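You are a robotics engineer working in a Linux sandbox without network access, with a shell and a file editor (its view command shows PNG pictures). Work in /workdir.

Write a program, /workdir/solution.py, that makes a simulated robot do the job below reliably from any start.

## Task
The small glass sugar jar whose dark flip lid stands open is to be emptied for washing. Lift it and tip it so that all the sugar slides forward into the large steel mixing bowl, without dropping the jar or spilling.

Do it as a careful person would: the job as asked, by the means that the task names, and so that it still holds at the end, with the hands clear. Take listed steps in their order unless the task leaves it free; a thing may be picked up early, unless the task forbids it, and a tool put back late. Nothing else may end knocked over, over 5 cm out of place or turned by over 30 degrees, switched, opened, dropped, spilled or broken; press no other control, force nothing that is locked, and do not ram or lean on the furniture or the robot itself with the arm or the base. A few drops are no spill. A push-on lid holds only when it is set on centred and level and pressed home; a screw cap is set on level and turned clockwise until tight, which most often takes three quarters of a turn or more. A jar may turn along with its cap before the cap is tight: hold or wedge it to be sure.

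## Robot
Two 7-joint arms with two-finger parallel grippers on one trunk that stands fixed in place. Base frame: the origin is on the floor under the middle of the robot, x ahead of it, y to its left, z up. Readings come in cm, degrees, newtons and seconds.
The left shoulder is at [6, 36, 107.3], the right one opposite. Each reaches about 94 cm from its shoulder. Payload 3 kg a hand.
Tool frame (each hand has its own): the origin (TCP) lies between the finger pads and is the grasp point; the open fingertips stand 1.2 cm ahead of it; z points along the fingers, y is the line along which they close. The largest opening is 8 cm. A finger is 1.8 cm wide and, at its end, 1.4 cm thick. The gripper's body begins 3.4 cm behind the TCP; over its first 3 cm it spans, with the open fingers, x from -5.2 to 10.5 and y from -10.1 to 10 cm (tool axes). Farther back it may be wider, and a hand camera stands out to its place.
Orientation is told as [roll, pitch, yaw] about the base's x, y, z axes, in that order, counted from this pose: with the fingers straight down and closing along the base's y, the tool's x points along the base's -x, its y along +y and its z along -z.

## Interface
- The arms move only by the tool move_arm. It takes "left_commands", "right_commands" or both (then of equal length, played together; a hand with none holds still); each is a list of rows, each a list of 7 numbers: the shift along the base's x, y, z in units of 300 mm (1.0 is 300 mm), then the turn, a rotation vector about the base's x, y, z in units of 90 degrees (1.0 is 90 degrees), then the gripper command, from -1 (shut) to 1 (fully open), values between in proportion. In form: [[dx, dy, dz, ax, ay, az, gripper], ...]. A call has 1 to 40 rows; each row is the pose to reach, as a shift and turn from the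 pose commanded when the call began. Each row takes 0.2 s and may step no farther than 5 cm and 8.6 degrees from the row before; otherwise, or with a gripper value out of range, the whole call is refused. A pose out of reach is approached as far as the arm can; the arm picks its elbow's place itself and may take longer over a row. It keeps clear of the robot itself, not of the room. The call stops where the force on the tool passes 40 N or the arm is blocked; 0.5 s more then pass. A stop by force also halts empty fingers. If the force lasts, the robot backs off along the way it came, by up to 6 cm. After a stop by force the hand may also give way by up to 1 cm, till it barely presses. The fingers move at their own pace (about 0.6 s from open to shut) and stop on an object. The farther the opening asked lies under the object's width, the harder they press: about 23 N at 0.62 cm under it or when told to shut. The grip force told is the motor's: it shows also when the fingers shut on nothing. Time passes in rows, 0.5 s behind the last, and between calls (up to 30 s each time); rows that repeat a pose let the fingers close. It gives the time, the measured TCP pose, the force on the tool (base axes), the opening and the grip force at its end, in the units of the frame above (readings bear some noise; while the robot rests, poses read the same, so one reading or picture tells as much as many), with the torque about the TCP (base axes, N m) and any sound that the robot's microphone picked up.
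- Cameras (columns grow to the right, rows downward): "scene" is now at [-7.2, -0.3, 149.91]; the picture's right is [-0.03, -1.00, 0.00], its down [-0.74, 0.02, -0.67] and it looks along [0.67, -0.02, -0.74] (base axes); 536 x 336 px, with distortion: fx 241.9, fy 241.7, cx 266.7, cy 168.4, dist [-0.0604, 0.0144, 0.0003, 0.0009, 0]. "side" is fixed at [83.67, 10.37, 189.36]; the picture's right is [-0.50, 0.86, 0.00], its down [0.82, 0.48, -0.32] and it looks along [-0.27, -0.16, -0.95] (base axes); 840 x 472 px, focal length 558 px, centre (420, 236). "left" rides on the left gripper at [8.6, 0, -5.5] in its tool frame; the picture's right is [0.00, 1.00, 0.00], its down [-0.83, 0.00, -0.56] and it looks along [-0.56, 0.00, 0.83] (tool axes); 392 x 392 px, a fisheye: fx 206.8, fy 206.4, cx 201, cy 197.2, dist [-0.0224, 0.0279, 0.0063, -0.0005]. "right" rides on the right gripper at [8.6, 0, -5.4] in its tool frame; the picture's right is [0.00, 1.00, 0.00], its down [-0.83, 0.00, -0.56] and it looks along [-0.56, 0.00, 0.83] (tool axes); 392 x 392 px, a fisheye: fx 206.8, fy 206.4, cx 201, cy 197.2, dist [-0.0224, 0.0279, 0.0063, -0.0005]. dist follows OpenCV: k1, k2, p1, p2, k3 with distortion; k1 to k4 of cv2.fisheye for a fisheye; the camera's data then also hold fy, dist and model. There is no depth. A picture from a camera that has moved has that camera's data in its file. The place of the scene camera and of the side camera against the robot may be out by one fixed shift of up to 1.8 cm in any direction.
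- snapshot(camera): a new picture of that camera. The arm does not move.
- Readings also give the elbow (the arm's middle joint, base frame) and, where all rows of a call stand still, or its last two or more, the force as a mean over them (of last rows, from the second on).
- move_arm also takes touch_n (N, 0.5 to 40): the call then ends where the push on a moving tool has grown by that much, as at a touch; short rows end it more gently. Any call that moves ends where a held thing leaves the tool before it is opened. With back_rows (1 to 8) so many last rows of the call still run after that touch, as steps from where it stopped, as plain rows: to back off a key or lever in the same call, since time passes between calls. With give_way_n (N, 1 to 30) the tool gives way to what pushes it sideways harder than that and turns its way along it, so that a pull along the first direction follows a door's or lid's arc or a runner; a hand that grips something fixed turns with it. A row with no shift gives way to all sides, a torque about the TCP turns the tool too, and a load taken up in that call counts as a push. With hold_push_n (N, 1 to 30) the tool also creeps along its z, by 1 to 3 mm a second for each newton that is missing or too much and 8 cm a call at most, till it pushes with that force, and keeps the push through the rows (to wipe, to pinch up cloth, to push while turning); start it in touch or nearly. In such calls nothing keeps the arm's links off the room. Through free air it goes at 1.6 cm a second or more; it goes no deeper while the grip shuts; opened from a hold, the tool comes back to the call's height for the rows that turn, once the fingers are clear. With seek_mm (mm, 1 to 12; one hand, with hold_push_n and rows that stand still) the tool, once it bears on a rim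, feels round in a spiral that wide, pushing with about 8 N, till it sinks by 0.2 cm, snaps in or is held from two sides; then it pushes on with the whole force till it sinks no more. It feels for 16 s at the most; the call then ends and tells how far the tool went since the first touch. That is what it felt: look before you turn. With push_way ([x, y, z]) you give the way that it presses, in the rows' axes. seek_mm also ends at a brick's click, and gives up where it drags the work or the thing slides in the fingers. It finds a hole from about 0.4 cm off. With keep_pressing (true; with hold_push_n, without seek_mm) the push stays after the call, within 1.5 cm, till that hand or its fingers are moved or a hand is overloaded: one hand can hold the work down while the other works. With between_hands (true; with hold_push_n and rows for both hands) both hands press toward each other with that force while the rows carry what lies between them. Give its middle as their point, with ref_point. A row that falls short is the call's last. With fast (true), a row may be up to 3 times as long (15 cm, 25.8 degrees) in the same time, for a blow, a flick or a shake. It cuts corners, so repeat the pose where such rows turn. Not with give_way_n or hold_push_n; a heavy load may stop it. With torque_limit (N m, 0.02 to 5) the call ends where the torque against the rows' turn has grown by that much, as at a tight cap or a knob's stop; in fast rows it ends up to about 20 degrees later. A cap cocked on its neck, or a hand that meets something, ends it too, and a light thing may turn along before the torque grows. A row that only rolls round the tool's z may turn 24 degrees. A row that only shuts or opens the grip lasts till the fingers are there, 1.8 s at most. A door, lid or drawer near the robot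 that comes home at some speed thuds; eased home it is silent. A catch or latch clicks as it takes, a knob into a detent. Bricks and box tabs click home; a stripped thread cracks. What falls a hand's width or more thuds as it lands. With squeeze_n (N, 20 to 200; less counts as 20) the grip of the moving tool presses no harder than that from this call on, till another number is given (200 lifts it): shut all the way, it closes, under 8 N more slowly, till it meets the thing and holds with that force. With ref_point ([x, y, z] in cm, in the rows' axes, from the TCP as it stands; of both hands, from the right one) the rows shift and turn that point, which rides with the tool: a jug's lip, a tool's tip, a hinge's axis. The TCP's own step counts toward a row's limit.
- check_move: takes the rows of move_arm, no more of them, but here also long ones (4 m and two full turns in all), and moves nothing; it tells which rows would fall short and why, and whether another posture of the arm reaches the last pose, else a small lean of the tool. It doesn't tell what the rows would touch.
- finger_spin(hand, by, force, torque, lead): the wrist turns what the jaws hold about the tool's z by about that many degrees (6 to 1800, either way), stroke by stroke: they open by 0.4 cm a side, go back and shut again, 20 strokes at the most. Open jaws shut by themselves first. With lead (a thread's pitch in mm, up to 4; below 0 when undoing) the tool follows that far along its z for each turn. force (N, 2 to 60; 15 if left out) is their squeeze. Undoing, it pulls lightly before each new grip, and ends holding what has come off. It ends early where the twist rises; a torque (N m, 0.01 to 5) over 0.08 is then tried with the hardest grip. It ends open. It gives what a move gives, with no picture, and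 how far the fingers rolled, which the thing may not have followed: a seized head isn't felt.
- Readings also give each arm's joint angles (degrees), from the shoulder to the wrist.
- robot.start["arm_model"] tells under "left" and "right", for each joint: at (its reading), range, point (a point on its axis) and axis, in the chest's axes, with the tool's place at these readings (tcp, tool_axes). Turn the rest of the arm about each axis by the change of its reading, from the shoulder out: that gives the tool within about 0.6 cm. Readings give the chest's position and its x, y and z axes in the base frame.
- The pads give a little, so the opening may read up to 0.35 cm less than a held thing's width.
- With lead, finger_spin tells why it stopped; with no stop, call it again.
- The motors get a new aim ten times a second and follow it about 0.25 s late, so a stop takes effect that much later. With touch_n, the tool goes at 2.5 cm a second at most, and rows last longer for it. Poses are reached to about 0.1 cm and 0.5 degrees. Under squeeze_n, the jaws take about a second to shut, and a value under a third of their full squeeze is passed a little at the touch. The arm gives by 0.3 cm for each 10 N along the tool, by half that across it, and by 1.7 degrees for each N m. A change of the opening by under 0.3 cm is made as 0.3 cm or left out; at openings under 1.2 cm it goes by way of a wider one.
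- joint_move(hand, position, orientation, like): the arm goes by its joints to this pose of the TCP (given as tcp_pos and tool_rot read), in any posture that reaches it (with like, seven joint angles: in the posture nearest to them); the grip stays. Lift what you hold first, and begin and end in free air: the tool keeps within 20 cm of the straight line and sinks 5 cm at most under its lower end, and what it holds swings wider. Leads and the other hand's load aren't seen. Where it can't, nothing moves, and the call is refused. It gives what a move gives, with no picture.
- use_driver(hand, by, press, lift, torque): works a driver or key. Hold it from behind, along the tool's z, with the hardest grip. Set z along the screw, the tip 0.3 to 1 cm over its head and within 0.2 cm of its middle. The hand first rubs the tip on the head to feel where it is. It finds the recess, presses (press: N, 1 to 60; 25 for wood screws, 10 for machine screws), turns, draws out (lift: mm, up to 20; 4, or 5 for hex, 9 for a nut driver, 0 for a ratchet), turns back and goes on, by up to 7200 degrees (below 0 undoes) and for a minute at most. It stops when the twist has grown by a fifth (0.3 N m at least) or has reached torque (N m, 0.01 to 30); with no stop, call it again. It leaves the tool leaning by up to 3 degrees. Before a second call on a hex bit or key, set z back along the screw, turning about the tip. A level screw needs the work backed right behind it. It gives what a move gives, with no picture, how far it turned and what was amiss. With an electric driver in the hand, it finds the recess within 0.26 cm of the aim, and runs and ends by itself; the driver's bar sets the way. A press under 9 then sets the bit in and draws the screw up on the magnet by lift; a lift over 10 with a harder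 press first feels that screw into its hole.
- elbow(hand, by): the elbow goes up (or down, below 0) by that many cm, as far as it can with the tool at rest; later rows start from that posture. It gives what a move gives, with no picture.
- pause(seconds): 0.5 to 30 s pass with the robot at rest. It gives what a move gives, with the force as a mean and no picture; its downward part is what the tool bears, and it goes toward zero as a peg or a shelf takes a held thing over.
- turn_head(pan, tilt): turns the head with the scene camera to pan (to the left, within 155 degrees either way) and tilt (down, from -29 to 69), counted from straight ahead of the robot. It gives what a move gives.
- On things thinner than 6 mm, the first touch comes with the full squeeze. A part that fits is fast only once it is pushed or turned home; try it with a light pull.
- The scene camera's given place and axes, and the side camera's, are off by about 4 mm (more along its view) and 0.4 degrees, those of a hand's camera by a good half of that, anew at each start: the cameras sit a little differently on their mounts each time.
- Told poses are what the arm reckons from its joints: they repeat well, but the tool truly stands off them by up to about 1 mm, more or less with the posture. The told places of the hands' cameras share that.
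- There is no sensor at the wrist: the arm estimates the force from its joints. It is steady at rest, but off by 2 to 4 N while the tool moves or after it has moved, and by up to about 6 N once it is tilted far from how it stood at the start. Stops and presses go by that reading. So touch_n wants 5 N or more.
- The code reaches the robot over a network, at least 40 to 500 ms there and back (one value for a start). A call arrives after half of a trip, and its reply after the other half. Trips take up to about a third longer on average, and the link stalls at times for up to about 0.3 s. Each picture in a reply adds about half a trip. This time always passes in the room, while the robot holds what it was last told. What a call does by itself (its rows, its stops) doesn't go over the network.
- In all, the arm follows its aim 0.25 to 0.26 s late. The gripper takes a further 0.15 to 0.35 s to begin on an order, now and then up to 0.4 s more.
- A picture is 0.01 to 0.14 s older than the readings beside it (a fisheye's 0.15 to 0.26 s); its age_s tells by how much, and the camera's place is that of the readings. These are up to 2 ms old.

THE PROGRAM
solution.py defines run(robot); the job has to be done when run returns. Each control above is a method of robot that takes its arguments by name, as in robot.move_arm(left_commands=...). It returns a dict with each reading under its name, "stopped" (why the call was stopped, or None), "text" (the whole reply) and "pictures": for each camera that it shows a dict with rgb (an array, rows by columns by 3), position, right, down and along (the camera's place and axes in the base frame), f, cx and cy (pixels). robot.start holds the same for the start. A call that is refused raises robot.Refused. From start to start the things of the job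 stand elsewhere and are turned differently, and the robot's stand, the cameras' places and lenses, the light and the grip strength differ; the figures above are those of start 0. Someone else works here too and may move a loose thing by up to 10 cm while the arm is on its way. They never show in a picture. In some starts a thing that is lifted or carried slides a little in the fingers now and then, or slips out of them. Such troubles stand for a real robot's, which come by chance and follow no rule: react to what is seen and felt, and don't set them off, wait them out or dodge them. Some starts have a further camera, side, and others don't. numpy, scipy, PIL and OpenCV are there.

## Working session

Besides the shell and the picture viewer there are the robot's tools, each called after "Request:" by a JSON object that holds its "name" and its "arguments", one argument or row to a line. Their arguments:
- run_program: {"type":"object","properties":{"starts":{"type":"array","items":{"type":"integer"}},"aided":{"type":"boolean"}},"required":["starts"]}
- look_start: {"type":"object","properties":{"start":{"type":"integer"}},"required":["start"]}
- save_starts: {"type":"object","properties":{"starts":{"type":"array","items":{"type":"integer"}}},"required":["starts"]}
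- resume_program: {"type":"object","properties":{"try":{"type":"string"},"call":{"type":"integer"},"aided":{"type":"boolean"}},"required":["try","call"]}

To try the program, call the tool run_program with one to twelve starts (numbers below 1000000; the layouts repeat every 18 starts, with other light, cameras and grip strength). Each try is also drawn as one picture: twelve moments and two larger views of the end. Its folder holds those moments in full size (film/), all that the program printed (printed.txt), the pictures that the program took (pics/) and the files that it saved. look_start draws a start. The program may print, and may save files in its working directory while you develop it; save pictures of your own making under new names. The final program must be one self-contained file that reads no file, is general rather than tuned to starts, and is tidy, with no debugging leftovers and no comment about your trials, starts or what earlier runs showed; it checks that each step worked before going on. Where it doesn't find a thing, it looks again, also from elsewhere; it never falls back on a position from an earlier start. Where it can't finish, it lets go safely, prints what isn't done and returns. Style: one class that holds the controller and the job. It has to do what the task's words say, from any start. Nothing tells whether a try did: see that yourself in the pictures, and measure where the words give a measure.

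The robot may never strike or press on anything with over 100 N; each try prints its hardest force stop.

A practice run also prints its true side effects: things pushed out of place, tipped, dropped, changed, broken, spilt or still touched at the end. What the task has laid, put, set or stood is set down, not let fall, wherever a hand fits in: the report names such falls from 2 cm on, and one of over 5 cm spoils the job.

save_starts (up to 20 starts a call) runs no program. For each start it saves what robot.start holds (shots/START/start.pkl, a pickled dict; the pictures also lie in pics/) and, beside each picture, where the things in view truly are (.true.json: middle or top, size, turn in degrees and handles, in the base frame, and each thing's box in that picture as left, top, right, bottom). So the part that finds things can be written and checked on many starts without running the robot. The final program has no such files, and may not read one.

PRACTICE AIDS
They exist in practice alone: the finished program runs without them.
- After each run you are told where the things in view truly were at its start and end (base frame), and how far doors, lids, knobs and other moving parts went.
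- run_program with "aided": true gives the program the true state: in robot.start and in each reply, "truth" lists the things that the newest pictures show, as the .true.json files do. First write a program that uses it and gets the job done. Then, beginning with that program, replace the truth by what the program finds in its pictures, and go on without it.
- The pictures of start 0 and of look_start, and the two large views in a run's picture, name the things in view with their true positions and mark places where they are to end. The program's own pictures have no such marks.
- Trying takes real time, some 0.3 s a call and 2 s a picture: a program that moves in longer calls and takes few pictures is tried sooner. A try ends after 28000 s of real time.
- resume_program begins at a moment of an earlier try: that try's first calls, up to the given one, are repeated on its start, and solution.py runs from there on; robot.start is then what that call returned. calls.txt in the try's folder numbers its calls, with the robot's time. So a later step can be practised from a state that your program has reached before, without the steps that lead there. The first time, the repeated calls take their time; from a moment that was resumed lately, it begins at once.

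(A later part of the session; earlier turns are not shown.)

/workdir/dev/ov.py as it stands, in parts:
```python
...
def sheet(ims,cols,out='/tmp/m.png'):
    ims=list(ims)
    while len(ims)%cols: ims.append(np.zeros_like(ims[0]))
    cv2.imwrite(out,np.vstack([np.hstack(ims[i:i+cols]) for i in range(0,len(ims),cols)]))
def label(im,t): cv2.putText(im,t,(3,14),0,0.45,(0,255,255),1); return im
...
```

Request:
{"name": "run_program", "arguments": {
  "starts": [677218,294309,15648,862709,255848,481660,329885,214957,903458],
  "aided": false
}}

```text
start 677218: the program ran to its end; ended at 109 s after 66 calls; force stops 0; side effects: none; picture: runs/019_start677218/film.png
truly, at the start (base frame, cm): glass sugar jar middle [91.5, -35.8, 84.5], turned -114.0 degrees; steel mixing bowl middle [78.9, 14.2, 86.2], turned -89.0 degrees
truly, at the end (base frame, cm): glass sugar jar middle [91.3, -36.4, 84.5], turned -114.0 degrees; steel mixing bowl middle [78.9, 14.2, 86.2], turned -89.0 degrees; sugar jar lid middle [89.8, -39.6, 92.9], turned to 84.5 degrees (shut 0.0, open 85.0); induction plate heat dial middle [101.4, -36.0, 83.7], turned to 210.0 degrees (shut 210.0, open 0.0); ginger root middle [98.5, -53.0, 81.1], turned -10.0 degrees; garlic bulb middle [98.5, -8.5, 82.6], turned -70.0 degrees; wok middle [121.7, -32.8, 93.1], turned -82.0 degrees; dial middle [100.0, -61.0, 84.8], turned to 0.0 degrees (shut 0.0, open 355.0); induction plate middle [119.0, -28.0, 83.2], turned -90.0 degrees; kitchen timer middle [100.0, -61.0, 81.7], turned -100.0 degrees; tomato middle [100.2, -1.2, 82.6]; pepper mill's head middle [110.0, -65.0, 94.7], turned to 0.0 degrees (shut 0.0, open 360.0)
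truly, parts that move: sugar jar lid turns from 0 (shut) to 85 (open) degrees: 85 at the start, 84.4 to 85 on the way, 84.5 at the end; induction plate heat dial turns from 210 (shut) to 0 (open) degrees: 210 at the start, 210 to 210 on the way, 210 at the end; dial turns from 0 (shut) to 355 (open) degrees: 0 at the start, 0 to 0 on the way, 0 at the end; pepper mill's head turns from 0 (shut) to 360 (open) degrees: 0 at the start, 0 to 0 on the way, 0 at the end; rice cooker heat dial turns from 210 (shut) to 0 (open) degrees: 210 at the start, 210 to 210 on the way, 210 at the end; kitchen scale tare button slides from 0 (shut) to 2 (open) mm: -0 at the start, -0 to -0 on the way, -0 at the end; top drawer slides from 0 (shut) to 475 (open) mm: 0 at the start, 0 to 0 on the way, 0 at the end
Done: the sugar is in the bowl and the empty jar stands on the counter.

start 294309: the program ran to its end; ended at 111 s after 65 calls; force stops 0; side effects: none; picture: runs/019_start294309/film.png
truly, at the start (base frame, cm): glass sugar jar middle [78.1, -22.5, 84.5], turned -113.0 degrees; steel mixing bowl middle [77.0, 13.0, 86.2], turned -90.0 degrees
truly, at the end (base frame, cm): glass sugar jar middle [78.2, -22.4, 84.5], turned -114.0 degrees; steel mixing bowl middle [77.0, 13.0, 86.2], turned -90.0 degrees; sugar jar lid middle [76.7, -25.7, 92.9], turned to 84.5 degrees (shut 0.0, open 85.0); garlic bulb middle [93.5, -8.5, 82.6], turned -70.0 degrees; induction plate heat dial middle [96.4, -36.0, 83.7], turned to 210.0 degrees (shut 210.0, open 0.0); tomato middle [95.2, -1.2, 82.6]; tomato middle [95.6, 8.7, 82.6]; kitchen scale tare button middle [97.8, 16.4, 81.9], slid to -0.0 (shut 0.0, open 0.2)
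truly, parts that move: kitchen scale tare button slides from 0 (shut) to 2 (open) mm: -0 at the start, -0 to -0 on the way, -0 at the end; sugar jar lid turns from 0 (shut) to 85 (open) degrees: 85 at the start, 84.4 to 85 on the way, 84.5 at the end; induction plate heat dial turns from 210 (shut) to 0 (open) degrees: 210 at the start, 210 to 210 on the way, 210 at the end; dial turns from 0 (shut) to 355 (open) degrees: 0 at the start, 0 to 0 on the way, 0 at the end; pepper mill's head turns from 0 (shut) to 360 (open) degrees: 0 at the start, 0 to 0 on the way, 0 at the end; left pan cupboard door turns from 0 (shut) to 108 (open) degrees: 0 at the start, 0 to 0 on the way, 0 at the end; top drawer slides from 0 (shut) to 475 (open) mm: 0 at the start, 0 to 0 on the way, 0 at the end
Done: the sugar is in the bowl and the empty jar stands on the counter.

start 15648: the program ran to its end; ended at 103 s after 68 calls; force stops 0; side effects: none; picture: runs/019_start15648/film.png
truly, at the start (base frame, cm): glass sugar jar middle [76.9, -20.4, 84.5], turned -117.0 degrees; steel mixing bowl middle [80.7, 18.7, 86.2], turned 90.0 degrees; sugar jar lid middle [75.2, -23.6, 92.9], turned to 85.0 degrees (shut 0.0, open 85.0)
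truly, at the end (base frame, cm): glass sugar jar middle [76.7, -20.7, 84.5], turned -117.0 degrees; steel mixing bowl middle [80.7, 18.7, 86.2], turned 90.0 degrees; sugar jar lid middle [75.1, -23.9, 92.9], turned to 84.6 degrees (shut 0.0, open 85.0); garlic bulb middle [98.5, -8.5, 82.6], turned -70.0 degrees; tomato middle [100.2, -1.2, 82.6]; induction plate heat dial middle [101.4, -36.0, 83.7], turned to 210.0 degrees (shut 210.0, open 0.0)
truly, parts that move: sugar jar lid turns from 0 (shut) to 85 (open) degrees: 85 at the start, 84.6 to 85 on the way, 84.6 at the end; induction plate heat dial turns from 210 (shut) to 0 (open) degrees: 210 at the start, 210 to 210 on the way, 210 at the end; dial turns from 0 (shut) to 355 (open) degrees: 0 at the start, 0 to 0 on the way, 0 at the end; left pan cupboard door turns from 0 (shut) to 108 (open) degrees: 0 at the start, 0 to 0 on the way, 0 at the end; kitchen scale tare button slides from 0 (shut) to 2 (open) mm: -0 at the start, -0 to -0 on the way, -0 at the end; top drawer slides from 0 (shut) to 475 (open) mm: 0 at the start, 0 to 0 on the way, 0 at the end
Done: the sugar is in the bowl and the empty jar stands on the counter.

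start 862709: the program ran to its end; ended at 142 s after 88 calls; force stops 0; side effects: none; picture: runs/019_start862709/film.png
truly, at the start (base frame, cm): glass sugar jar middle [83.3, -26.2, 84.5], turned -25.0 degrees; steel mixing bowl middle [77.0, 18.0, 86.2], turned -90.0 degrees
truly, at the end (base frame, cm): glass sugar jar middle [76.8, -28.5, 84.5], turned -113.0 degrees; steel mixing bowl middle [77.0, 18.0, 86.2], turned -90.0 degrees; sugar jar lid middle [75.4, -31.8, 92.9], turned to 84.5 degrees (shut 0.0, open 85.0); induction plate heat dial middle [96.4, -31.0, 83.7], turned to 210.0 degrees (shut 210.0, open 0.0); garlic bulb middle [93.5, -3.5, 82.6], turned -70.0 degrees; ginger root middle [93.5, -48.0, 81.1], turned -10.0 degrees; tomato middle [95.6, 13.7, 82.6]; dial middle [95.0, -56.0, 84.8], turned to 0.0 degrees (shut 0.0, open 355.0); tomato middle [95.2, 3.8, 82.6]
truly, parts that move: sugar jar lid turns from 0 (shut) to 85 (open) degrees: 85 at the start, 84.5 to 85 on the way, 84.5 at the end; induction plate heat dial turns from 210 (shut) to 0 (open) degrees: 210 at the start, 210 to 210 on the way, 210 at the end; dial turns from 0 (shut) to 355 (open) degrees: 0 at the start, 0 to 0 on the way, 0 at the end; pepper mill's head turns from 0 (shut) to 360 (open) degrees: 0 at the start, 0 to 0 on the way, 0 at the end; left pan cupboard door turns from 0 (shut) to 108 (open) degrees: 0 at the start, 0 to 0 on the way, 0 at the end; top drawer slides from 0 (shut) to 475 (open) mm: 0 at the start, 0 to 0 on the way, 0 at the end; kitchen scale tare button slides from 0 (shut) to 2 (open) mm: -0 at the start, -0 to -0 on the way, -0 at the end
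Done: the sugar is in the bowl and the empty jar stands on the counter.

start 255848: the program ran to its end; ended at 137 s after 88 calls; force stops 0; side effects: none; picture: runs/019_start255848/film.png
truly, at the start (base frame, cm): glass sugar jar middle [75.7, -8.8, 84.5], turned 12.0 degrees; steel mixing bowl middle [77.0, 18.0, 86.2], turned -90.0 degrees; sugar jar lid middle [79.2, -8.0, 92.9], turned to 85.0 degrees (shut 0.0, open 85.0)
truly, at the end (base frame, cm): glass sugar jar middle [73.3, -14.0, 84.5], turned -98.0 degrees; steel mixing bowl middle [77.0, 18.0, 86.2], turned -90.0 degrees; sugar jar lid middle [72.8, -17.5, 92.9], turned to 84.6 degrees (shut 0.0, open 85.0); garlic bulb middle [93.5, -3.5, 82.6], turned -70.0 degrees; tomato middle [95.2, 3.8, 82.6]; induction plate heat dial middle [96.4, -31.0, 83.7], turned to 210.0 degrees (shut 210.0, open 0.0); tomato middle [95.6, 13.7, 82.6]
truly, parts that move: sugar jar lid turns from 0 (shut) to 85 (open) degrees: 85 at the start, 84.5 to 85 on the way, 84.6 at the end; induction plate heat dial turns from 210 (shut) to 0 (open) degrees: 210 at the start, 210 to 210 on the way, 210 at the end; top drawer slides from 0 (shut) to 475 (open) mm: 0 at the start, 0 to 0 on the way, 0 at the end; dial turns from 0 (shut) to 355 (open) degrees: 0 at the start, 0 to 0 on the way, 0 at the end; left pan cupboard door turns from 0 (shut) to 108 (open) degrees: 0 at the start, 0 to 0 on the way, 0 at the end; kitchen scale tare button slides from 0 (shut) to 2 (open) mm: -0 at the start, -0 to -0 on the way, -0 at the end
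Done: the sugar is in the bowl and the empty jar stands on the counter.

start 481660: the program ran to its end; ended at 119 s after 68 calls; force stops 0; side effects: none; picture: runs/019_start481660/film.png
truly, at the start (base frame, cm): glass sugar jar middle [69.5, -8.9, 84.5], turned -113.0 degrees; steel mixing bowl middle [68.4, 29.7, 86.2], turned -90.0 degrees; sugar jar lid middle [68.0, -12.2, 92.9], turned to 85.0 degrees (shut 0.0, open 85.0)
truly, at the end (base frame, cm): glass sugar jar middle [69.0, -9.5, 84.5], turned -113.0 degrees; steel mixing bowl middle [68.4, 29.7, 86.2], turned -90.0 degrees; sugar jar lid middle [67.6, -12.8, 92.9], turned to 84.4 degrees (shut 0.0, open 85.0); garlic bulb middle [88.5, -3.5, 82.6], turned -70.0 degrees; tomato middle [90.2, 3.8, 82.6]; tomato middle [90.6, 13.7, 82.6]; induction plate heat dial middle [91.4, -31.0, 83.7], turned to 210.0 degrees (shut 210.0, open 0.0)
truly, parts that move: sugar jar lid turns from 0 (shut) to 85 (open) degrees: 85 at the start, 84.3 to 85 on the way, 84.4 at the end; induction plate heat dial turns from 210 (shut) to 0 (open) degrees: 210 at the start, 210 to 210 on the way, 210 at the end; dial turns from 0 (shut) to 355 (open) degrees: 0 at the start, 0 to 0 on the way, 0 at the end; top drawer slides from 0 (shut) to 475 (open) mm: 0 at the start, 0 to 0 on the way, 0 at the end; kitchen scale tare button slides from 0 (shut) to 2 (open) mm: -0 at the start, -0 to -0 on the way, -0 at the end; left pan cupboard door turns from 0 (shut) to 108 (open) degrees: 0 at the start, 0 to 0 on the way, 0 at the end
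Done: the sugar is in the bowl and the empty jar stands on the counter.

start 329885: the program ran to its end; ended at 104 s after 65 calls; force stops 0; side effects: none; picture: runs/019_start329885/film.png
truly, at the start (base frame, cm): glass sugar jar middle [82.9, -23.1, 84.5], turned -146.0 degrees; steel mixing bowl middle [75.2, 7.5, 86.2], turned -91.0 degrees
truly, at the end (base frame, cm): glass sugar jar middle [83.0, -23.2, 84.5], turned -146.0 degrees; steel mixing bowl middle [75.2, 7.5, 86.2], turned -91.0 degrees; sugar jar lid middle [80.1, -25.1, 92.9], turned to 84.5 degrees (shut 0.0, open 85.0); garlic bulb middle [93.5, -8.5, 82.6], turned -70.0 degrees; induction plate heat dial middle [96.4, -36.0, 83.7], turned to 210.0 degrees (shut 210.0, open 0.0); tomato middle [95.2, -1.2, 82.6]; wok middle [116.7, -32.8, 93.1], turned -82.0 degrees; tomato middle [95.6, 8.7, 82.6]; induction plate middle [114.0, -28.0, 83.2], turned -90.0 degrees; measuring jug middle [110.5, 0.5, 87.2], turned 110.0 degrees; ginger root middle [93.5, -53.0, 81.1], turned -10.0 degrees
truly, parts that move: sugar jar lid turns from 0 (shut) to 85 (open) degrees: 85 at the start, 84.4 to 85 on the way, 84.5 at the end; induction plate heat dial turns from 210 (shut) to 0 (open) degrees: 210 at the start, 210 to 210 on the way, 210 at the end; dial turns from 0 (shut) to 355 (open) degrees: 0 at the start, 0 to 0 on the way, 0 at the end; left pan cupboard door turns from 0 (shut) to 108 (open) degrees: 0 at the start, 0 to 0 on the way, 0 at the end; top drawer slides from 0 (shut) to 475 (open) mm: 0 at the start, 0 to 0 on the way, 0 at the end; kitchen scale tare button slides from 0 (shut) to 2 (open) mm: -0 at the start, -0 to -0 on the way, -0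 at the end
Done: the sugar is in the bowl and the empty jar stands on the counter.

start 214957: the program ran to its end; ended at 132 s after 64 calls; force stops 0; side effects: none; picture: runs/019_start214957/film.png
truly, at the start (base frame, cm): glass sugar jar middle [82.7, -21.6, 84.5], turned -133.0 degrees; steel mixing bowl middle [68.9, 12.0, 86.2], turned 87.0 degrees; sugar jar lid middle [80.2, -24.3, 92.9], turned to 85.0 degrees (shut 0.0, open 85.0)
truly, at the end (base frame, cm): glass sugar jar middle [82.8, -21.8, 84.5], turned -134.0 degrees; steel mixing bowl middle [68.9, 12.0, 86.2], turned 87.0 degrees; sugar jar lid middle [80.3, -24.4, 92.9], turned to 84.4 degrees (shut 0.0, open 85.0); garlic bulb middle [88.5, -8.5, 82.6], turned -70.0 degrees; induction plate heat dial middle [91.4, -36.0, 83.7], turned to 210.0 degrees (shut 210.0, open 0.0); tomato middle [90.2, -1.2, 82.6]; wok middle [111.7, -32.8, 93.1], turned -82.0 degrees; measuring jug middle [105.5, 0.5, 87.2], turned 110.0 degrees; tomato middle [90.6, 8.7, 82.6]; induction plate middle [109.0, -28.0, 83.2], turned -90.0 degrees; ginger root middle [88.5, -53.0, 81.1], turned -10.0 degrees
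truly, parts that move: sugar jar lid turns from 0 (shut) to 85 (open) degrees: 85 at the start, 84.3 to 85 on the way, 84.4 at the end; induction plate heat dial turns from 210 (shut) to 0 (open) degrees: 210 at the start, 210 to 210 on the way, 210 at the end; dial turns from 0 (shut) to 355 (open) degrees: 0 at the start, 0 to 0 on the way, 0 at the end; pepper mill's head turns from 0 (shut) to 360 (open) degrees: 0 at the start, 0 to 0 on the way, 0 at the end; top drawer slides from 0 (shut) to 475 (open) mm: 0 at the start, 0 to 0 on the way, 0 at the end; kitchen scale tare button slides from 0 (shut) to 2 (open) mm: -0 at the start, -0 to -0 on the way, -0 at the end
Done: the sugar is in the bowl and the empty jar stands on the counter.

start 903458: the program ran to its end; ended at 143 s after 87 calls; force stops 0; side effects: none; picture: runs/019_start903458/film.png
truly, at the start (base frame, cm): glass sugar jar middle [72.4, -27.0, 84.5], turned -4.0 degrees; steel mixing bowl middle [77.0, 13.0, 86.2], turned -90.0 degrees; sugar jar lid middle [76.0, -27.3, 92.9], turned to 85.0 degrees (shut 0.0, open 85.0)
truly, at the end (base frame, cm): glass sugar jar middle [72.4, -25.3, 84.5], turned 148.0 degrees; steel mixing bowl middle [77.0, 13.0, 86.2], turned -90.0 degrees; sugar jar lid middle [69.4, -23.4, 92.9], turned to 84.5 degrees (shut 0.0, open 85.0); induction plate heat dial middle [96.4, -36.0, 83.7], turned to 210.0 degrees (shut 210.0, open 0.0); garlic bulb middle [93.5, -8.5, 82.6], turned -70.0 degrees; ginger root middle [93.5, -53.0, 81.1], turned -10.0 degrees; tomato middle [95.6, 8.7, 82.6]
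truly, parts that move: sugar jar lid turns from 0 (shut) to 85 (open) degrees: 85 at the start, 84.4 to 85 on the way, 84.5 at the end; induction plate heat dial turns from 210 (shut) to 0 (open) degrees: 210 at the start, 210 to 210 on the way, 210 at the end; dial turns from 0 (shut) to 355 (open) degrees: 0 at the start, 0 to 0 on the way, 0 at the end; left pan cupboard door turns from 0 (shut) to 108 (open) degrees: 0 at the start, 0 to 0 on the way, 0 at the end; kitchen scale tare button slides from 0 (shut) to 2 (open) mm: -0 at the start, -0 to -0 on the way, -0 at the end; top drawer slides from 0 (shut) to 475 (open) mm: 0 at the start, 0 to 0 on the way, 0 at the end
Done: the sugar is in the bowl and the empty jar stands on the counter.
```

```bash
cd /workdir/dev; head -c 600 ../runs/019_start15648/pics/011_right.json; echo; cat > fin.py <<'E'
import sys,glob,json,cv2,numpy as np
from ov import sheet,label
ims=[]
for d in sys.argv[1:]:
    R=sorted(f for f in glob.glob(d+'/pics/*_right.png') if '/000_' not in f); L=sorted(f for f in glob.glob(d+'/pics/*_left.png') if '/000_' not in f)
    for f,r in ((R[0],62),(R[-1],62),(L[-1],105)):
        im=cv2.imread(f); c=im[190-r:190+r,201-r:201+r]
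        c=(255*(cv2.resize(c,(200,200),interpolation=cv2.INTER_CUBIC)/255.)**0.8).astype(np.uint8)
        ims.append(label(c,d.split('start')[1]) if f==R[0] else c)
sheet(ims,6)
E
python3 fin.py ../runs/019_*
```

```text
{"position": [63.54, -21.99, 113.02], "right": [-0.2355, 0.9719, -0.0006], "down": [0.7524, 0.1828, 0.6328], "along": [0.6151, 0.1486, -0.7744], "f": 206.8, "cx": 201.0, "cy": 197.2, "fy": 206.4, "dist": [-0.0224, 0.0279, 0.0063, -0.0005], "model": "fisheye", "age_s": 0.232}
```

View /tmp/m.png

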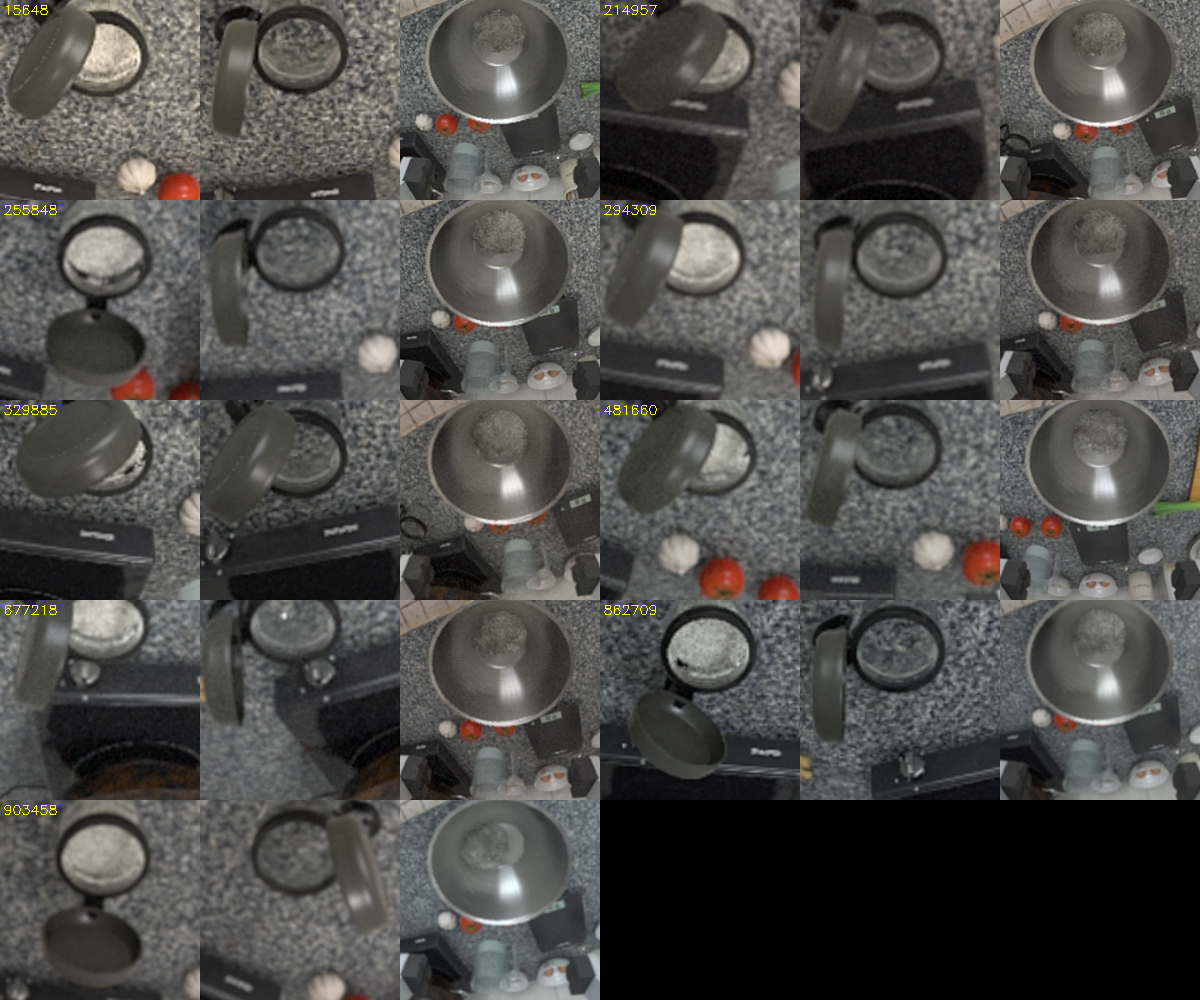

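```bash
cd /workdir; md5sum solution.py; wc -l solution.py; python3 -m py_compile solution.py && echo ok
```

```text
90519e96aec3f92a4eab7f872f1bebb9  solution.py
1085 solution.py
ok
```

Request:
{"name": "run_program", "arguments": {
  "starts": [459591,188452,898977,940530,85039,163885,729108,728561,524924]
}}

```text
start 459591: the program ran to its end; ended at 139 s after 67 calls; force stops 0; side effects: none; picture: runs/020_start459591/film.png
truly, at the start (base frame, cm): glass sugar jar middle [88.0, -30.6, 84.5], turned 158.0 degrees; steel mixing bowl middle [77.0, 18.0, 86.2], turned -90.0 degrees
truly, at the end (base frame, cm): glass sugar jar middle [87.7, -30.6, 84.5], turned 158.0 degrees; steel mixing bowl middle [77.0, 18.0, 86.2], turned -90.0 degrees; sugar jar lid middle [84.4, -29.3, 92.9], turned to 84.6 degrees (shut 0.0, open 85.0); induction plate heat dial middle [96.4, -31.0, 83.7], turned to 210.0 degrees (shut 210.0, open 0.0); ginger root middle [93.5, -48.0, 81.1], turned -10.0 degrees; dial middle [95.0, -56.0, 84.8], turned to 0.0 degrees (shut 0.0, open 355.0); pepper mill's head middle [105.0, -60.0, 94.7], turned to 0.0 degrees (shut 0.0, open 360.0); kitchen timer middle [95.0, -56.0, 81.7], turned -100.0 degrees; wok middle [116.7, -27.8, 93.1], turned -82.0 degrees; induction plate middle [114.0, -23.0, 83.2], turned -90.0 degrees; pepper mill middle [105.0, -60.0, 86.1], turned -90.0 degrees; garlic bulb middle [93.5, -3.5, 82.6], turned -70.0 degrees; small sauce bowl middle [94.5, -67.0, 82.5], turned -120.0 degrees; tomato middle [95.6, 13.7, 82.6]
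truly, parts that move: sugar jar lid turns from 0 (shut) to 85 (open) degrees: 85 at the start, 84.4 to 85 on the way, 84.6 at the end; induction plate heat dial turns from 210 (shut) to 0 (open) degrees: 210 at the start, 210 to 210 on the way, 210 at the end; dial turns from 0 (shut) to 355 (open) degrees: 0 at the start, 0 to 0 on the way, 0 at the end; pepper mill's head turns from 0 (shut) to 360 (open) degrees: 0 at the start, 0 to 0 on the way, 0 at the end; top drawer slides from 0 (shut) to 475 (open) mm: 0 at the start, 0 to 0 on the way, 0 at the end
Done: the sugar is in the bowl and the empty jar stands on the counter.

start 188452: the program ran to its end; ended at 115 s after 67 calls; force stops 0; side effects: none; picture: runs/020_start188452/film.png
truly, at the start (base frame, cm): glass sugar jar middle [75.1, -27.5, 84.5], turned 119.0 degrees; steel mixing bowl middle [80.2, 19.4, 86.2], turned 5.0 degrees; sugar jar lid middle [73.4, -24.3, 92.9], turned to 85.0 degrees (shut 0.0, open 85.0)
truly, at the end (base frame, cm): glass sugar jar middle [75.2, -27.8, 84.5], turned 115.0 degrees; steel mixing bowl middle [80.2, 19.4, 86.2], turned 5.0 degrees; sugar jar lid middle [73.8, -24.5, 92.9], turned to 84.6 degrees (shut 0.0, open 85.0); induction plate heat dial middle [101.4, -36.0, 83.7], turned to 210.0 degrees (shut 210.0, open 0.0); ginger root middle [98.5, -53.0, 81.1], turned -10.0 degrees; garlic bulb middle [98.5, -8.5, 82.6], turned -70.0 degrees
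truly, parts that move: sugar jar lid turns from 0 (shut) to 85 (open) degrees: 85 at the start, 84.5 to 85 on the way, 84.6 at the end; induction plate heat dial turns from 210 (shut) to 0 (open) degrees: 210 at the start, 210 to 210 on the way, 210 at the end; left pan cupboard door turns from 0 (shut) to 108 (open) degrees: 0 at the start, 0 to 0 on the way, 0 at the end; dial turns from 0 (shut) to 355 (open) degrees: 0 at the start, 0 to 0 on the way, 0 at the end; kitchen scale tare button slides from 0 (shut) to 2 (open) mm: -0 at the start, -0 to -0 on the way, -0 at the end; top drawer slides from 0 (shut) to 475 (open) mm: 0 at the start, 0 to 0 on the way, 0 at the end
Done: the sugar is in the bowl and the empty jar stands on the counter.

start 898977: the program ran to its end; ended at 132 s after 87 calls; force stops 0; side effects: none; picture: runs/020_start898977/film.png
truly, at the start (base frame, cm): glass sugar jar middle [73.0, -5.6, 84.5], turned -21.0 degrees; steel mixing bowl middle [72.0, 18.0, 86.2], turned -90.0 degrees; sugar jar lid middle [76.4, -6.9, 92.9], turned to 85.0 degrees (shut 0.0, open 85.0)
truly, at the end (base frame, cm): glass sugar jar middle [66.8, -12.2, 84.5], turned -117.0 degrees; steel mixing bowl middle [72.0, 18.0, 86.2], turned -90.0 degrees; sugar jar lid middle [65.2, -15.3, 92.9], turned to 84.5 degrees (shut 0.0, open 85.0); garlic bulb middle [88.5, -3.5, 82.6], turned -70.0 degrees; tomato middle [90.2, 3.8, 82.6]; induction plate heat dial middle [91.4, -31.0, 83.7], turned to 210.0 degrees (shut 210.0, open 0.0); tomato middle [90.6, 13.7, 82.6]
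truly, parts that move: sugar jar lid turns from 0 (shut) to 85 (open) degrees: 85 at the start, 84.5 to 85 on the way, 84.5 at the end; kitchen scale tare button slides from 0 (shut) to 2 (open) mm: -0 at the start, -0 to -0 on the way, -0 at the end; induction plate heat dial turns from 210 (shut) to 0 (open) degrees: 210 at the start, 210 to 210 on the way, 210 at the end; top drawer slides from 0 (shut) to 475 (open) mm: 0 at the start, 0 to 0 on the way, 0 at the end; dial turns from 0 (shut) to 355 (open) degrees: 0 at the start, 0 to 0 on the way, 0 at the end; left pan cupboard door turns from 0 (shut) to 108 (open) degrees: 0 at the start, 0 to 0 on the way, 0 at the end
Done: the sugar is in the bowl and the empty jar stands on the counter.

start 940530: the program ran to its end; ended at 114 s after 65 calls; force stops 0; side effects: none; picture: runs/020_start940530/film.png
truly, at the start (base frame, cm): glass sugar jar middle [79.6, -32.9, 84.5], turned 167.0 degrees; steel mixing bowl middle [67.8, 20.3, 86.2], turned -180.0 degrees; sugar jar lid middle [76.1, -32.1, 92.9], turned to 85.0 degrees (shut 0.0, open 85.0)
truly, at the end (base frame, cm): glass sugar jar middle [79.2, -32.8, 84.5], turned 167.0 degrees; steel mixing bowl middle [67.8, 20.3, 86.2], turned -180.0 degrees; sugar jar lid middle [75.8, -32.0, 92.9], turned to 84.5 degrees (shut 0.0, open 85.0); induction plate heat dial middle [91.4, -36.0, 83.7], turned to 210.0 degrees (shut 210.0, open 0.0); ginger root middle [88.5, -53.0, 81.1], turned -10.0 degrees; dial middle [90.0, -61.0, 84.8], turned to 0.0 degrees (shut 0.0, open 355.0); wok middle [111.7, -32.8, 93.1], turned -82.0 degrees; kitchen timer middle [90.0, -61.0, 81.7], turned -100.0 degrees; garlic bulb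 middle [88.5, -8.5, 82.6], turned -70.0 degrees; pepper mill's head middle [100.0, -65.0, 94.7], turned to 0.0 degrees (shut 0.0, open 360.0); induction plate middle [109.0, -28.0, 83.2], turned -90.0 degrees; pepper mill middle [100.0, -65.0, 86.1], turned -90.0 degrees; tomato middle [90.2, -1.2, 82.6]
truly, parts that move: sugar jar lid turns from 0 (shut) to 85 (open) degrees: 85 at the start, 84.5 to 85 on the way, 84.5 at the end; induction plate heat dial turns from 210 (shut) to 0 (open) degrees: 210 at the start, 210 to 210 on the way, 210 at the end; dial turns from 0 (shut) to 355 (open) degrees: 0 at the start, 0 to 0 on the way, 0 at the end; pepper mill's head turns from 0 (shut) to 360 (open) degrees: 0 at the start, 0 to 0 on the way, 0 at the end; kitchen scale tare button slides from 0 (shut) to 2 (open) mm: -0 at the start, -0 to -0 on the way, -0 at the end; top drawer slides from 0 (shut) to 475 (open) mm: 0 at the start, 0 to 0 on the way, 0 at the end
Done: the sugar is in the bowl and the empty jar stands on the counter.

start 85039: the program ran to its end; ended at 102 s after 64 calls; force stops 0; side effects: none; picture: runs/020_start85039/film.png
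truly, at the start (base frame, cm): glass sugar jar middle [69.3, -20.6, 84.5], turned 142.0 degrees; steel mixing bowl middle [77.0, 8.0, 86.2], turned -90.0 degrees; sugar jar lid middle [66.5, -18.4, 92.9], turned to 85.0 degrees (shut 0.0, open 85.0)
truly, at the end (base frame, cm): glass sugar jar middle [69.6, -20.8, 84.5], turned 141.0 degrees; steel mixing bowl middle [77.0, 8.0, 86.2], turned -90.0 degrees; sugar jar lid middle [66.8, -18.6, 92.9], turned to 84.5 degrees (shut 0.0, open 85.0); garlic bulb middle [93.5, -13.5, 82.6], turned -70.0 degrees; induction plate heat dial middle [96.3, -41.0, 83.7], turned to 210.0 degrees (shut 210.0, open 0.0); tomato middle [95.2, -6.2, 82.6]; tomato middle [95.6, 3.7, 82.6]
truly, parts that move: sugar jar lid turns from 0 (shut) to 85 (open) degrees: 85 at the start, 84.4 to 85 on the way, 84.5 at the end; induction plate heat dial turns from 210 (shut) to 0 (open) degrees: 210 at the start, 210 to 210 on the way, 210 at the end; top drawer slides from 0 (shut) to 475 (open) mm: 0 at the start, 0 to 0 on the way, 0 at the end; left pan cupboard door turns from 0 (shut) to 108 (open) degrees: 0 at the start, 0 to 0 on the way, 0 at the end
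Done: the sugar is in the bowl and the empty jar stands on the counter.

start 163885: the program ran to its end; ended at 191 s after 107 calls; force stops 0; side effects: none; picture: runs/020_start163885/film.png
truly, at the start (base frame, cm): glass sugar jar middle [65.9, -22.5, 84.5], turned 146.0 degrees; steel mixing bowl middle [68.2, 16.0, 86.2], turned -3.0 degrees; sugar jar lid middle [63.0, -20.5, 92.9], turned to 85.0 degrees (shut 0.0, open 85.0)
truly, at the end (base frame, cm): glass sugar jar middle [65.2, -22.1, 84.5], turned 143.0 degrees; steel mixing bowl middle [68.2, 16.0, 86.2], turned -3.0 degrees; sugar jar lid middle [62.4, -20.0, 92.9], turned to 84.0 degrees (shut 0.0, open 85.0); induction plate heat dial middle [91.4, -31.0, 83.7], turned to 210.0 degrees (shut 210.0, open 0.0); ginger root middle [88.5, -48.0, 81.1], turned -10.0 degrees; garlic bulb middle [88.5, -3.5, 82.6], turned -70.0 degrees
truly, parts that move: sugar jar lid turns from 0 (shut) to 85 (open) degrees: 85 at the start, 84 to 85 on the way, 84 at the end; induction plate heat dial turns from 210 (shut) to 0 (open) degrees: 210 at the start, 210 to 210 on the way, 210 at the end; left pan cupboard door turns from 0 (shut) to 108 (open) degrees: 0 at the start, 0 to 0 on the way, 0 at the end; dial turns from 0 (shut) to 355 (open) degrees: 0 at the start, 0 to 0 on the way, 0 at the end; kitchen scale tare button slides from 0 (shut) to 2 (open) mm: -0 at the start, -0 to -0 on the way, -0 at the end; top drawer slides from 0 (shut) to 475 (open) mm: 0 at the start, 0 to 0 on the way, 0 at the end
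Done: the sugar is in the bowl and the empty jar stands on the counter.

start 729108: the program ran to its end; ended at 132 s after 88 calls; force stops 0; side effects: none; picture: runs/020_start729108/film.png
truly, at the start (base frame, cm): glass sugar jar middle [85.9, -16.3, 84.5], turned 6.0 degrees; steel mixing bowl middle [75.0, 17.2, 86.2], turned -2.0 degrees; sugar jar lid middle [89.5, -16.0, 92.9], turned to 85.0 degrees (shut 0.0, open 85.0)
truly, at the end (base frame, cm): glass sugar jar middle [76.9, -21.4, 84.5], turned -114.0 degrees; steel mixing bowl middle [75.0, 17.2, 86.2], turned -2.0 degrees; sugar jar lid middle [75.4, -24.7, 92.9], turned to 84.5 degrees (shut 0.0, open 85.0); induction plate heat dial middle [96.4, -31.0, 83.7], turned to 210.0 degrees (shut 210.0, open 0.0); garlic bulb middle [93.5, -3.5, 82.6], turned -70.0 degrees; tomato middle [95.2, 3.8, 82.6]; tomato middle [95.6, 13.7, 82.6]; ginger root middle [93.5, -48.0, 81.1], turned -10.0 degrees
truly, parts that move: sugar jar lid turns from 0 (shut) to 85 (open) degrees: 85 at the start, 84.5 to 85 on the way, 84.5 at the end; induction plate heat dial turns from 210 (shut) to 0 (open) degrees: 210 at the start, 210 to 210 on the way, 210 at the end; dial turns from 0 (shut) to 355 (open) degrees: 0 at the start, 0 to 0 on the way, 0 at the end; kitchen scale tare button slides from 0 (shut) to 2 (open) mm: -0 at the start, -0 to -0 on the way, -0 at the end; pepper mill's head turns from 0 (shut) to 360 (open) degrees: 0 at the start, 0 to 0 on the way, 0 at the end; left pan cupboard door turns from 0 (shut) to 108 (open) degrees: 0 at the start, 0 to 0 on the way, 0 at the end; top drawer slides from 0 (shut) to 475 (open) mm: 0 at the start, 0 to 0 on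 the way, 0 at the end
Done: the sugar is in the bowl and the empty jar stands on the counter.

start 728561: the program ran to its end; ended at 101 s after 65 calls; force stops 0; side effects: none; picture: runs/020_start728561/film.png
truly, at the start (base frame, cm): glass sugar jar middle [72.2, -8.5, 84.5], turned -116.0 degrees; steel mixing bowl middle [73.4, 14.4, 86.2], turned -5.0 degrees; sugar jar lid middle [70.6, -11.7, 92.9], turned to 85.0 degrees (shut 0.0, open 85.0)
truly, at the end (base frame, cm): glass sugar jar middle [72.1, -8.8, 84.5], turned -116.0 degrees; steel mixing bowl middle [73.4, 14.4, 86.2], turned -5.0 degrees; sugar jar lid middle [70.6, -12.0, 92.9], turned to 84.5 degrees (shut 0.0, open 85.0); garlic bulb middle [93.5, -3.5, 82.6], turned -70.0 degrees; tomato middle [95.2, 3.8, 82.6]; tomato middle [95.6, 13.7, 82.6]; induction plate heat dial middle [96.4, -31.0, 83.7], turned to 210.0 degrees (shut 210.0, open 0.0)
truly, parts that move: sugar jar lid turns from 0 (shut) to 85 (open) degrees: 85 at the start, 84.5 to 85 on the way, 84.5 at the end; induction plate heat dial turns from 210 (shut) to 0 (open) degrees: 210 at the start, 210 to 210 on the way, 210 at the end; top drawer slides from 0 (shut) to 475 (open) mm: 0 at the start, 0 to 0 on the way, 0 at the end; left pan cupboard door turns from 0 (shut) to 108 (open) degrees: 0 at the start, 0 to 0 on the way, 0 at the end; kitchen scale tare button slides from 0 (shut) to 2 (open) mm: -0 at the start, -0 to -0 on the way, -0 at the end
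Done: the sugar is in the bowl and the empty jar stands on the counter.

start 524924: the program ran to its end; ended at 163 s after 86 calls; force stops 0; side effects: none; picture: runs/020_start524924/film.png
truly, at the start (base frame, cm): glass sugar jar middle [69.7, -19.3, 84.5], turned -37.0 degrees; steel mixing bowl middle [72.0, 8.0, 86.2], turned -90.0 degrees; sugar jar lid middle [72.6, -21.5, 92.9], turned to 85.0 degrees (shut 0.0, open 85.0)
truly, at the end (base frame, cm): glass sugar jar middle [66.4, -20.2, 84.5], turned 146.0 degrees; steel mixing bowl middle [72.0, 8.0, 86.2], turned -90.0 degrees; sugar jar lid middle [63.5, -18.2, 92.9], turned to 84.4 degrees (shut 0.0, open 85.0); garlic bulb middle [88.5, -13.5, 82.6], turned -70.0 degrees; induction plate heat dial middle [91.4, -41.0, 83.7], turned to 210.0 degrees (shut 210.0, open 0.0); tomato middle [90.2, -6.2, 82.6]; tomato middle [90.6, 3.7, 82.6]
truly, parts that move: sugar jar lid turns from 0 (shut) to 85 (open) degrees: 85 at the start, 84.4 to 85 on the way, 84.4 at the end; induction plate heat dial turns from 210 (shut) to 0 (open) degrees: 210 at the start, 210 to 210 on the way, 210 at the end; top drawer slides from 0 (shut) to 475 (open) mm: 0 at the start, 0 to 0 on the way, 0 at the end; left pan cupboard door turns from 0 (shut) to 108 (open) degrees: 0 at the start, 0 to 0 on the way, 0 at the end
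Done: the sugar is in the bowl and the empty jar stands on the counter.
```

```bash
cd /workdir/dev; python3 fin.py ../runs/020_* ; ls -la /tmp/m.png; for d in ../runs/020_*; do echo "== $d"; cat $d/printed.txt | head -20; done; echo; cat ../runs/020_start163885/calls.txt | cut -c1-200
```

```text
-rw-r--r-- 1 agent agent 1903335 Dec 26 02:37 /tmp/m.png
== ../runs/020_start163885
Done: the sugar is in the bowl and the empty jar stands on the counter.
== ../runs/020_start188452
Done: the sugar is in the bowl and the empty jar stands on the counter.
== ../runs/020_start459591
Done: the sugar is in the bowl and the empty jar stands on the counter.
== ../runs/020_start524924
Done: the sugar is in the bowl and the empty jar stands on the counter.
== ../runs/020_start728561
Done: the sugar is in the bowl and the empty jar stands on the counter.
== ../runs/020_start729108
Done: the sugar is in the bowl and the empty jar stands on the counter.
== ../runs/020_start85039
Done: the sugar is in the bowl and the empty jar stands on the counter.
== ../runs/020_start898977
Done: the sugar is in the bowl and the empty jar stands on the counter.
== ../runs/020_start940530
Done: the sugar is in the bowl and the empty jar stands on the counter.

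1 7.5 s joint_move
2 8.5 s move_arm
3 8.8 s snapshot
4 12.1 s joint_move
5 13.1 s move_arm
6 13.4 s snapshot
7 14.9 s joint_move
8 16.3 s move_arm
9 16.5 s snapshot
10 18.0 s snapshot
11 19.8 s move_arm
12 22.8 s joint_move
13 23.7 s move_arm
14 24.8 s move_arm
15 25.1 s snapshot
16 25.5 s snapshot
17 28.4 s move_arm
18 28.7 s snapshot
19 29.1 s snapshot
20 31.0 s move_arm
21 31.2 s snapshot
22 31.8 s snapshot
23 33.8 s move_arm
24 34.1 s snapshot
25 34.5 s snapshot
26 38.6 s move_arm
27 40.6 s move_arm
28 42.9 s move_arm
29 43.9 s move_arm
30 45.9 s move_arm
31 46.2 s snapshot
32 49.1 s move_arm
33 49.4 s snapshot
34 50.6 s snapshot
35 53.7 s move_arm
36 54.0 s snapshot
37 55.1 s snapshot
38 55.5 s check_move
39 61.1 s move_arm
40 61.4 s snapshot
41 67.8 s move_arm
42 68.1 s snapshot
43 71.3 s move_arm
44 76.1 s move_arm
45 77.4 s move_arm
46 79.4 s move_arm
47 81.7 s move_arm
48 84.0 s move_arm
49 86.9 s joint_move
50 88.1 s move_arm
51 88.4 s snapshot
52 89.7 s snapshot
53 91.1 s move_arm
54 94.0 s joint_move
55 94.9 s move_arm
56 95.9 s move_arm
57 96.2 s snapshot
58 96.7 s snapshot
59 99.7 s move_arm
60 100.0 s snapshot
61 100.4 s snapshot
62 102.2 s move_arm
63 102.5 s snapshot
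64 102.9 s snapshot
65 105.0 s move_arm
66 105.3 s snapshot
67 105.7 s snapshot
68 109.8 s move_arm
69 111.8 s move_arm
70 113.9 s move_arm
71 114.9 s move_arm
72 116.8 s move_arm
73 117.1 s snapshot
74 119.7 s move_arm
75 120.0 s snapshot
76 121.1 s snapshot
77 124.1 s move_arm
78 124.4 s snapshot
79 125.6 s snapshot
80 126.0 s check_move
81 131.6 s move_arm
82 131.9 s snapshot
83 133.0 s snapshot
84 135.5 s move_arm
85 135.8 s snapshot
86 136.9 s snapshot
87 140.8 s move_arm
88 141.1 s snapshot
89 148.4 s move_arm
90 148.8 s snapshot
91 152.4 s pause
92 159.4 s move_arm
93 159.7 s snapshot
94 165.9 s move_arm
95 166.2 s snapshot
96 169.6 s move_arm
97 172.8 s move_arm
98 174.1 s move_arm
99 176.1 s move_arm
100 178.0 s move_arm
101 180.4 s move_arm
102 183.3 s joint_move
103 184.4 s move_arm
104 184.8 s snapshot
105 189.1 s joint_move
106 190.1 s move_arm
107 190.6 s snapshot
```

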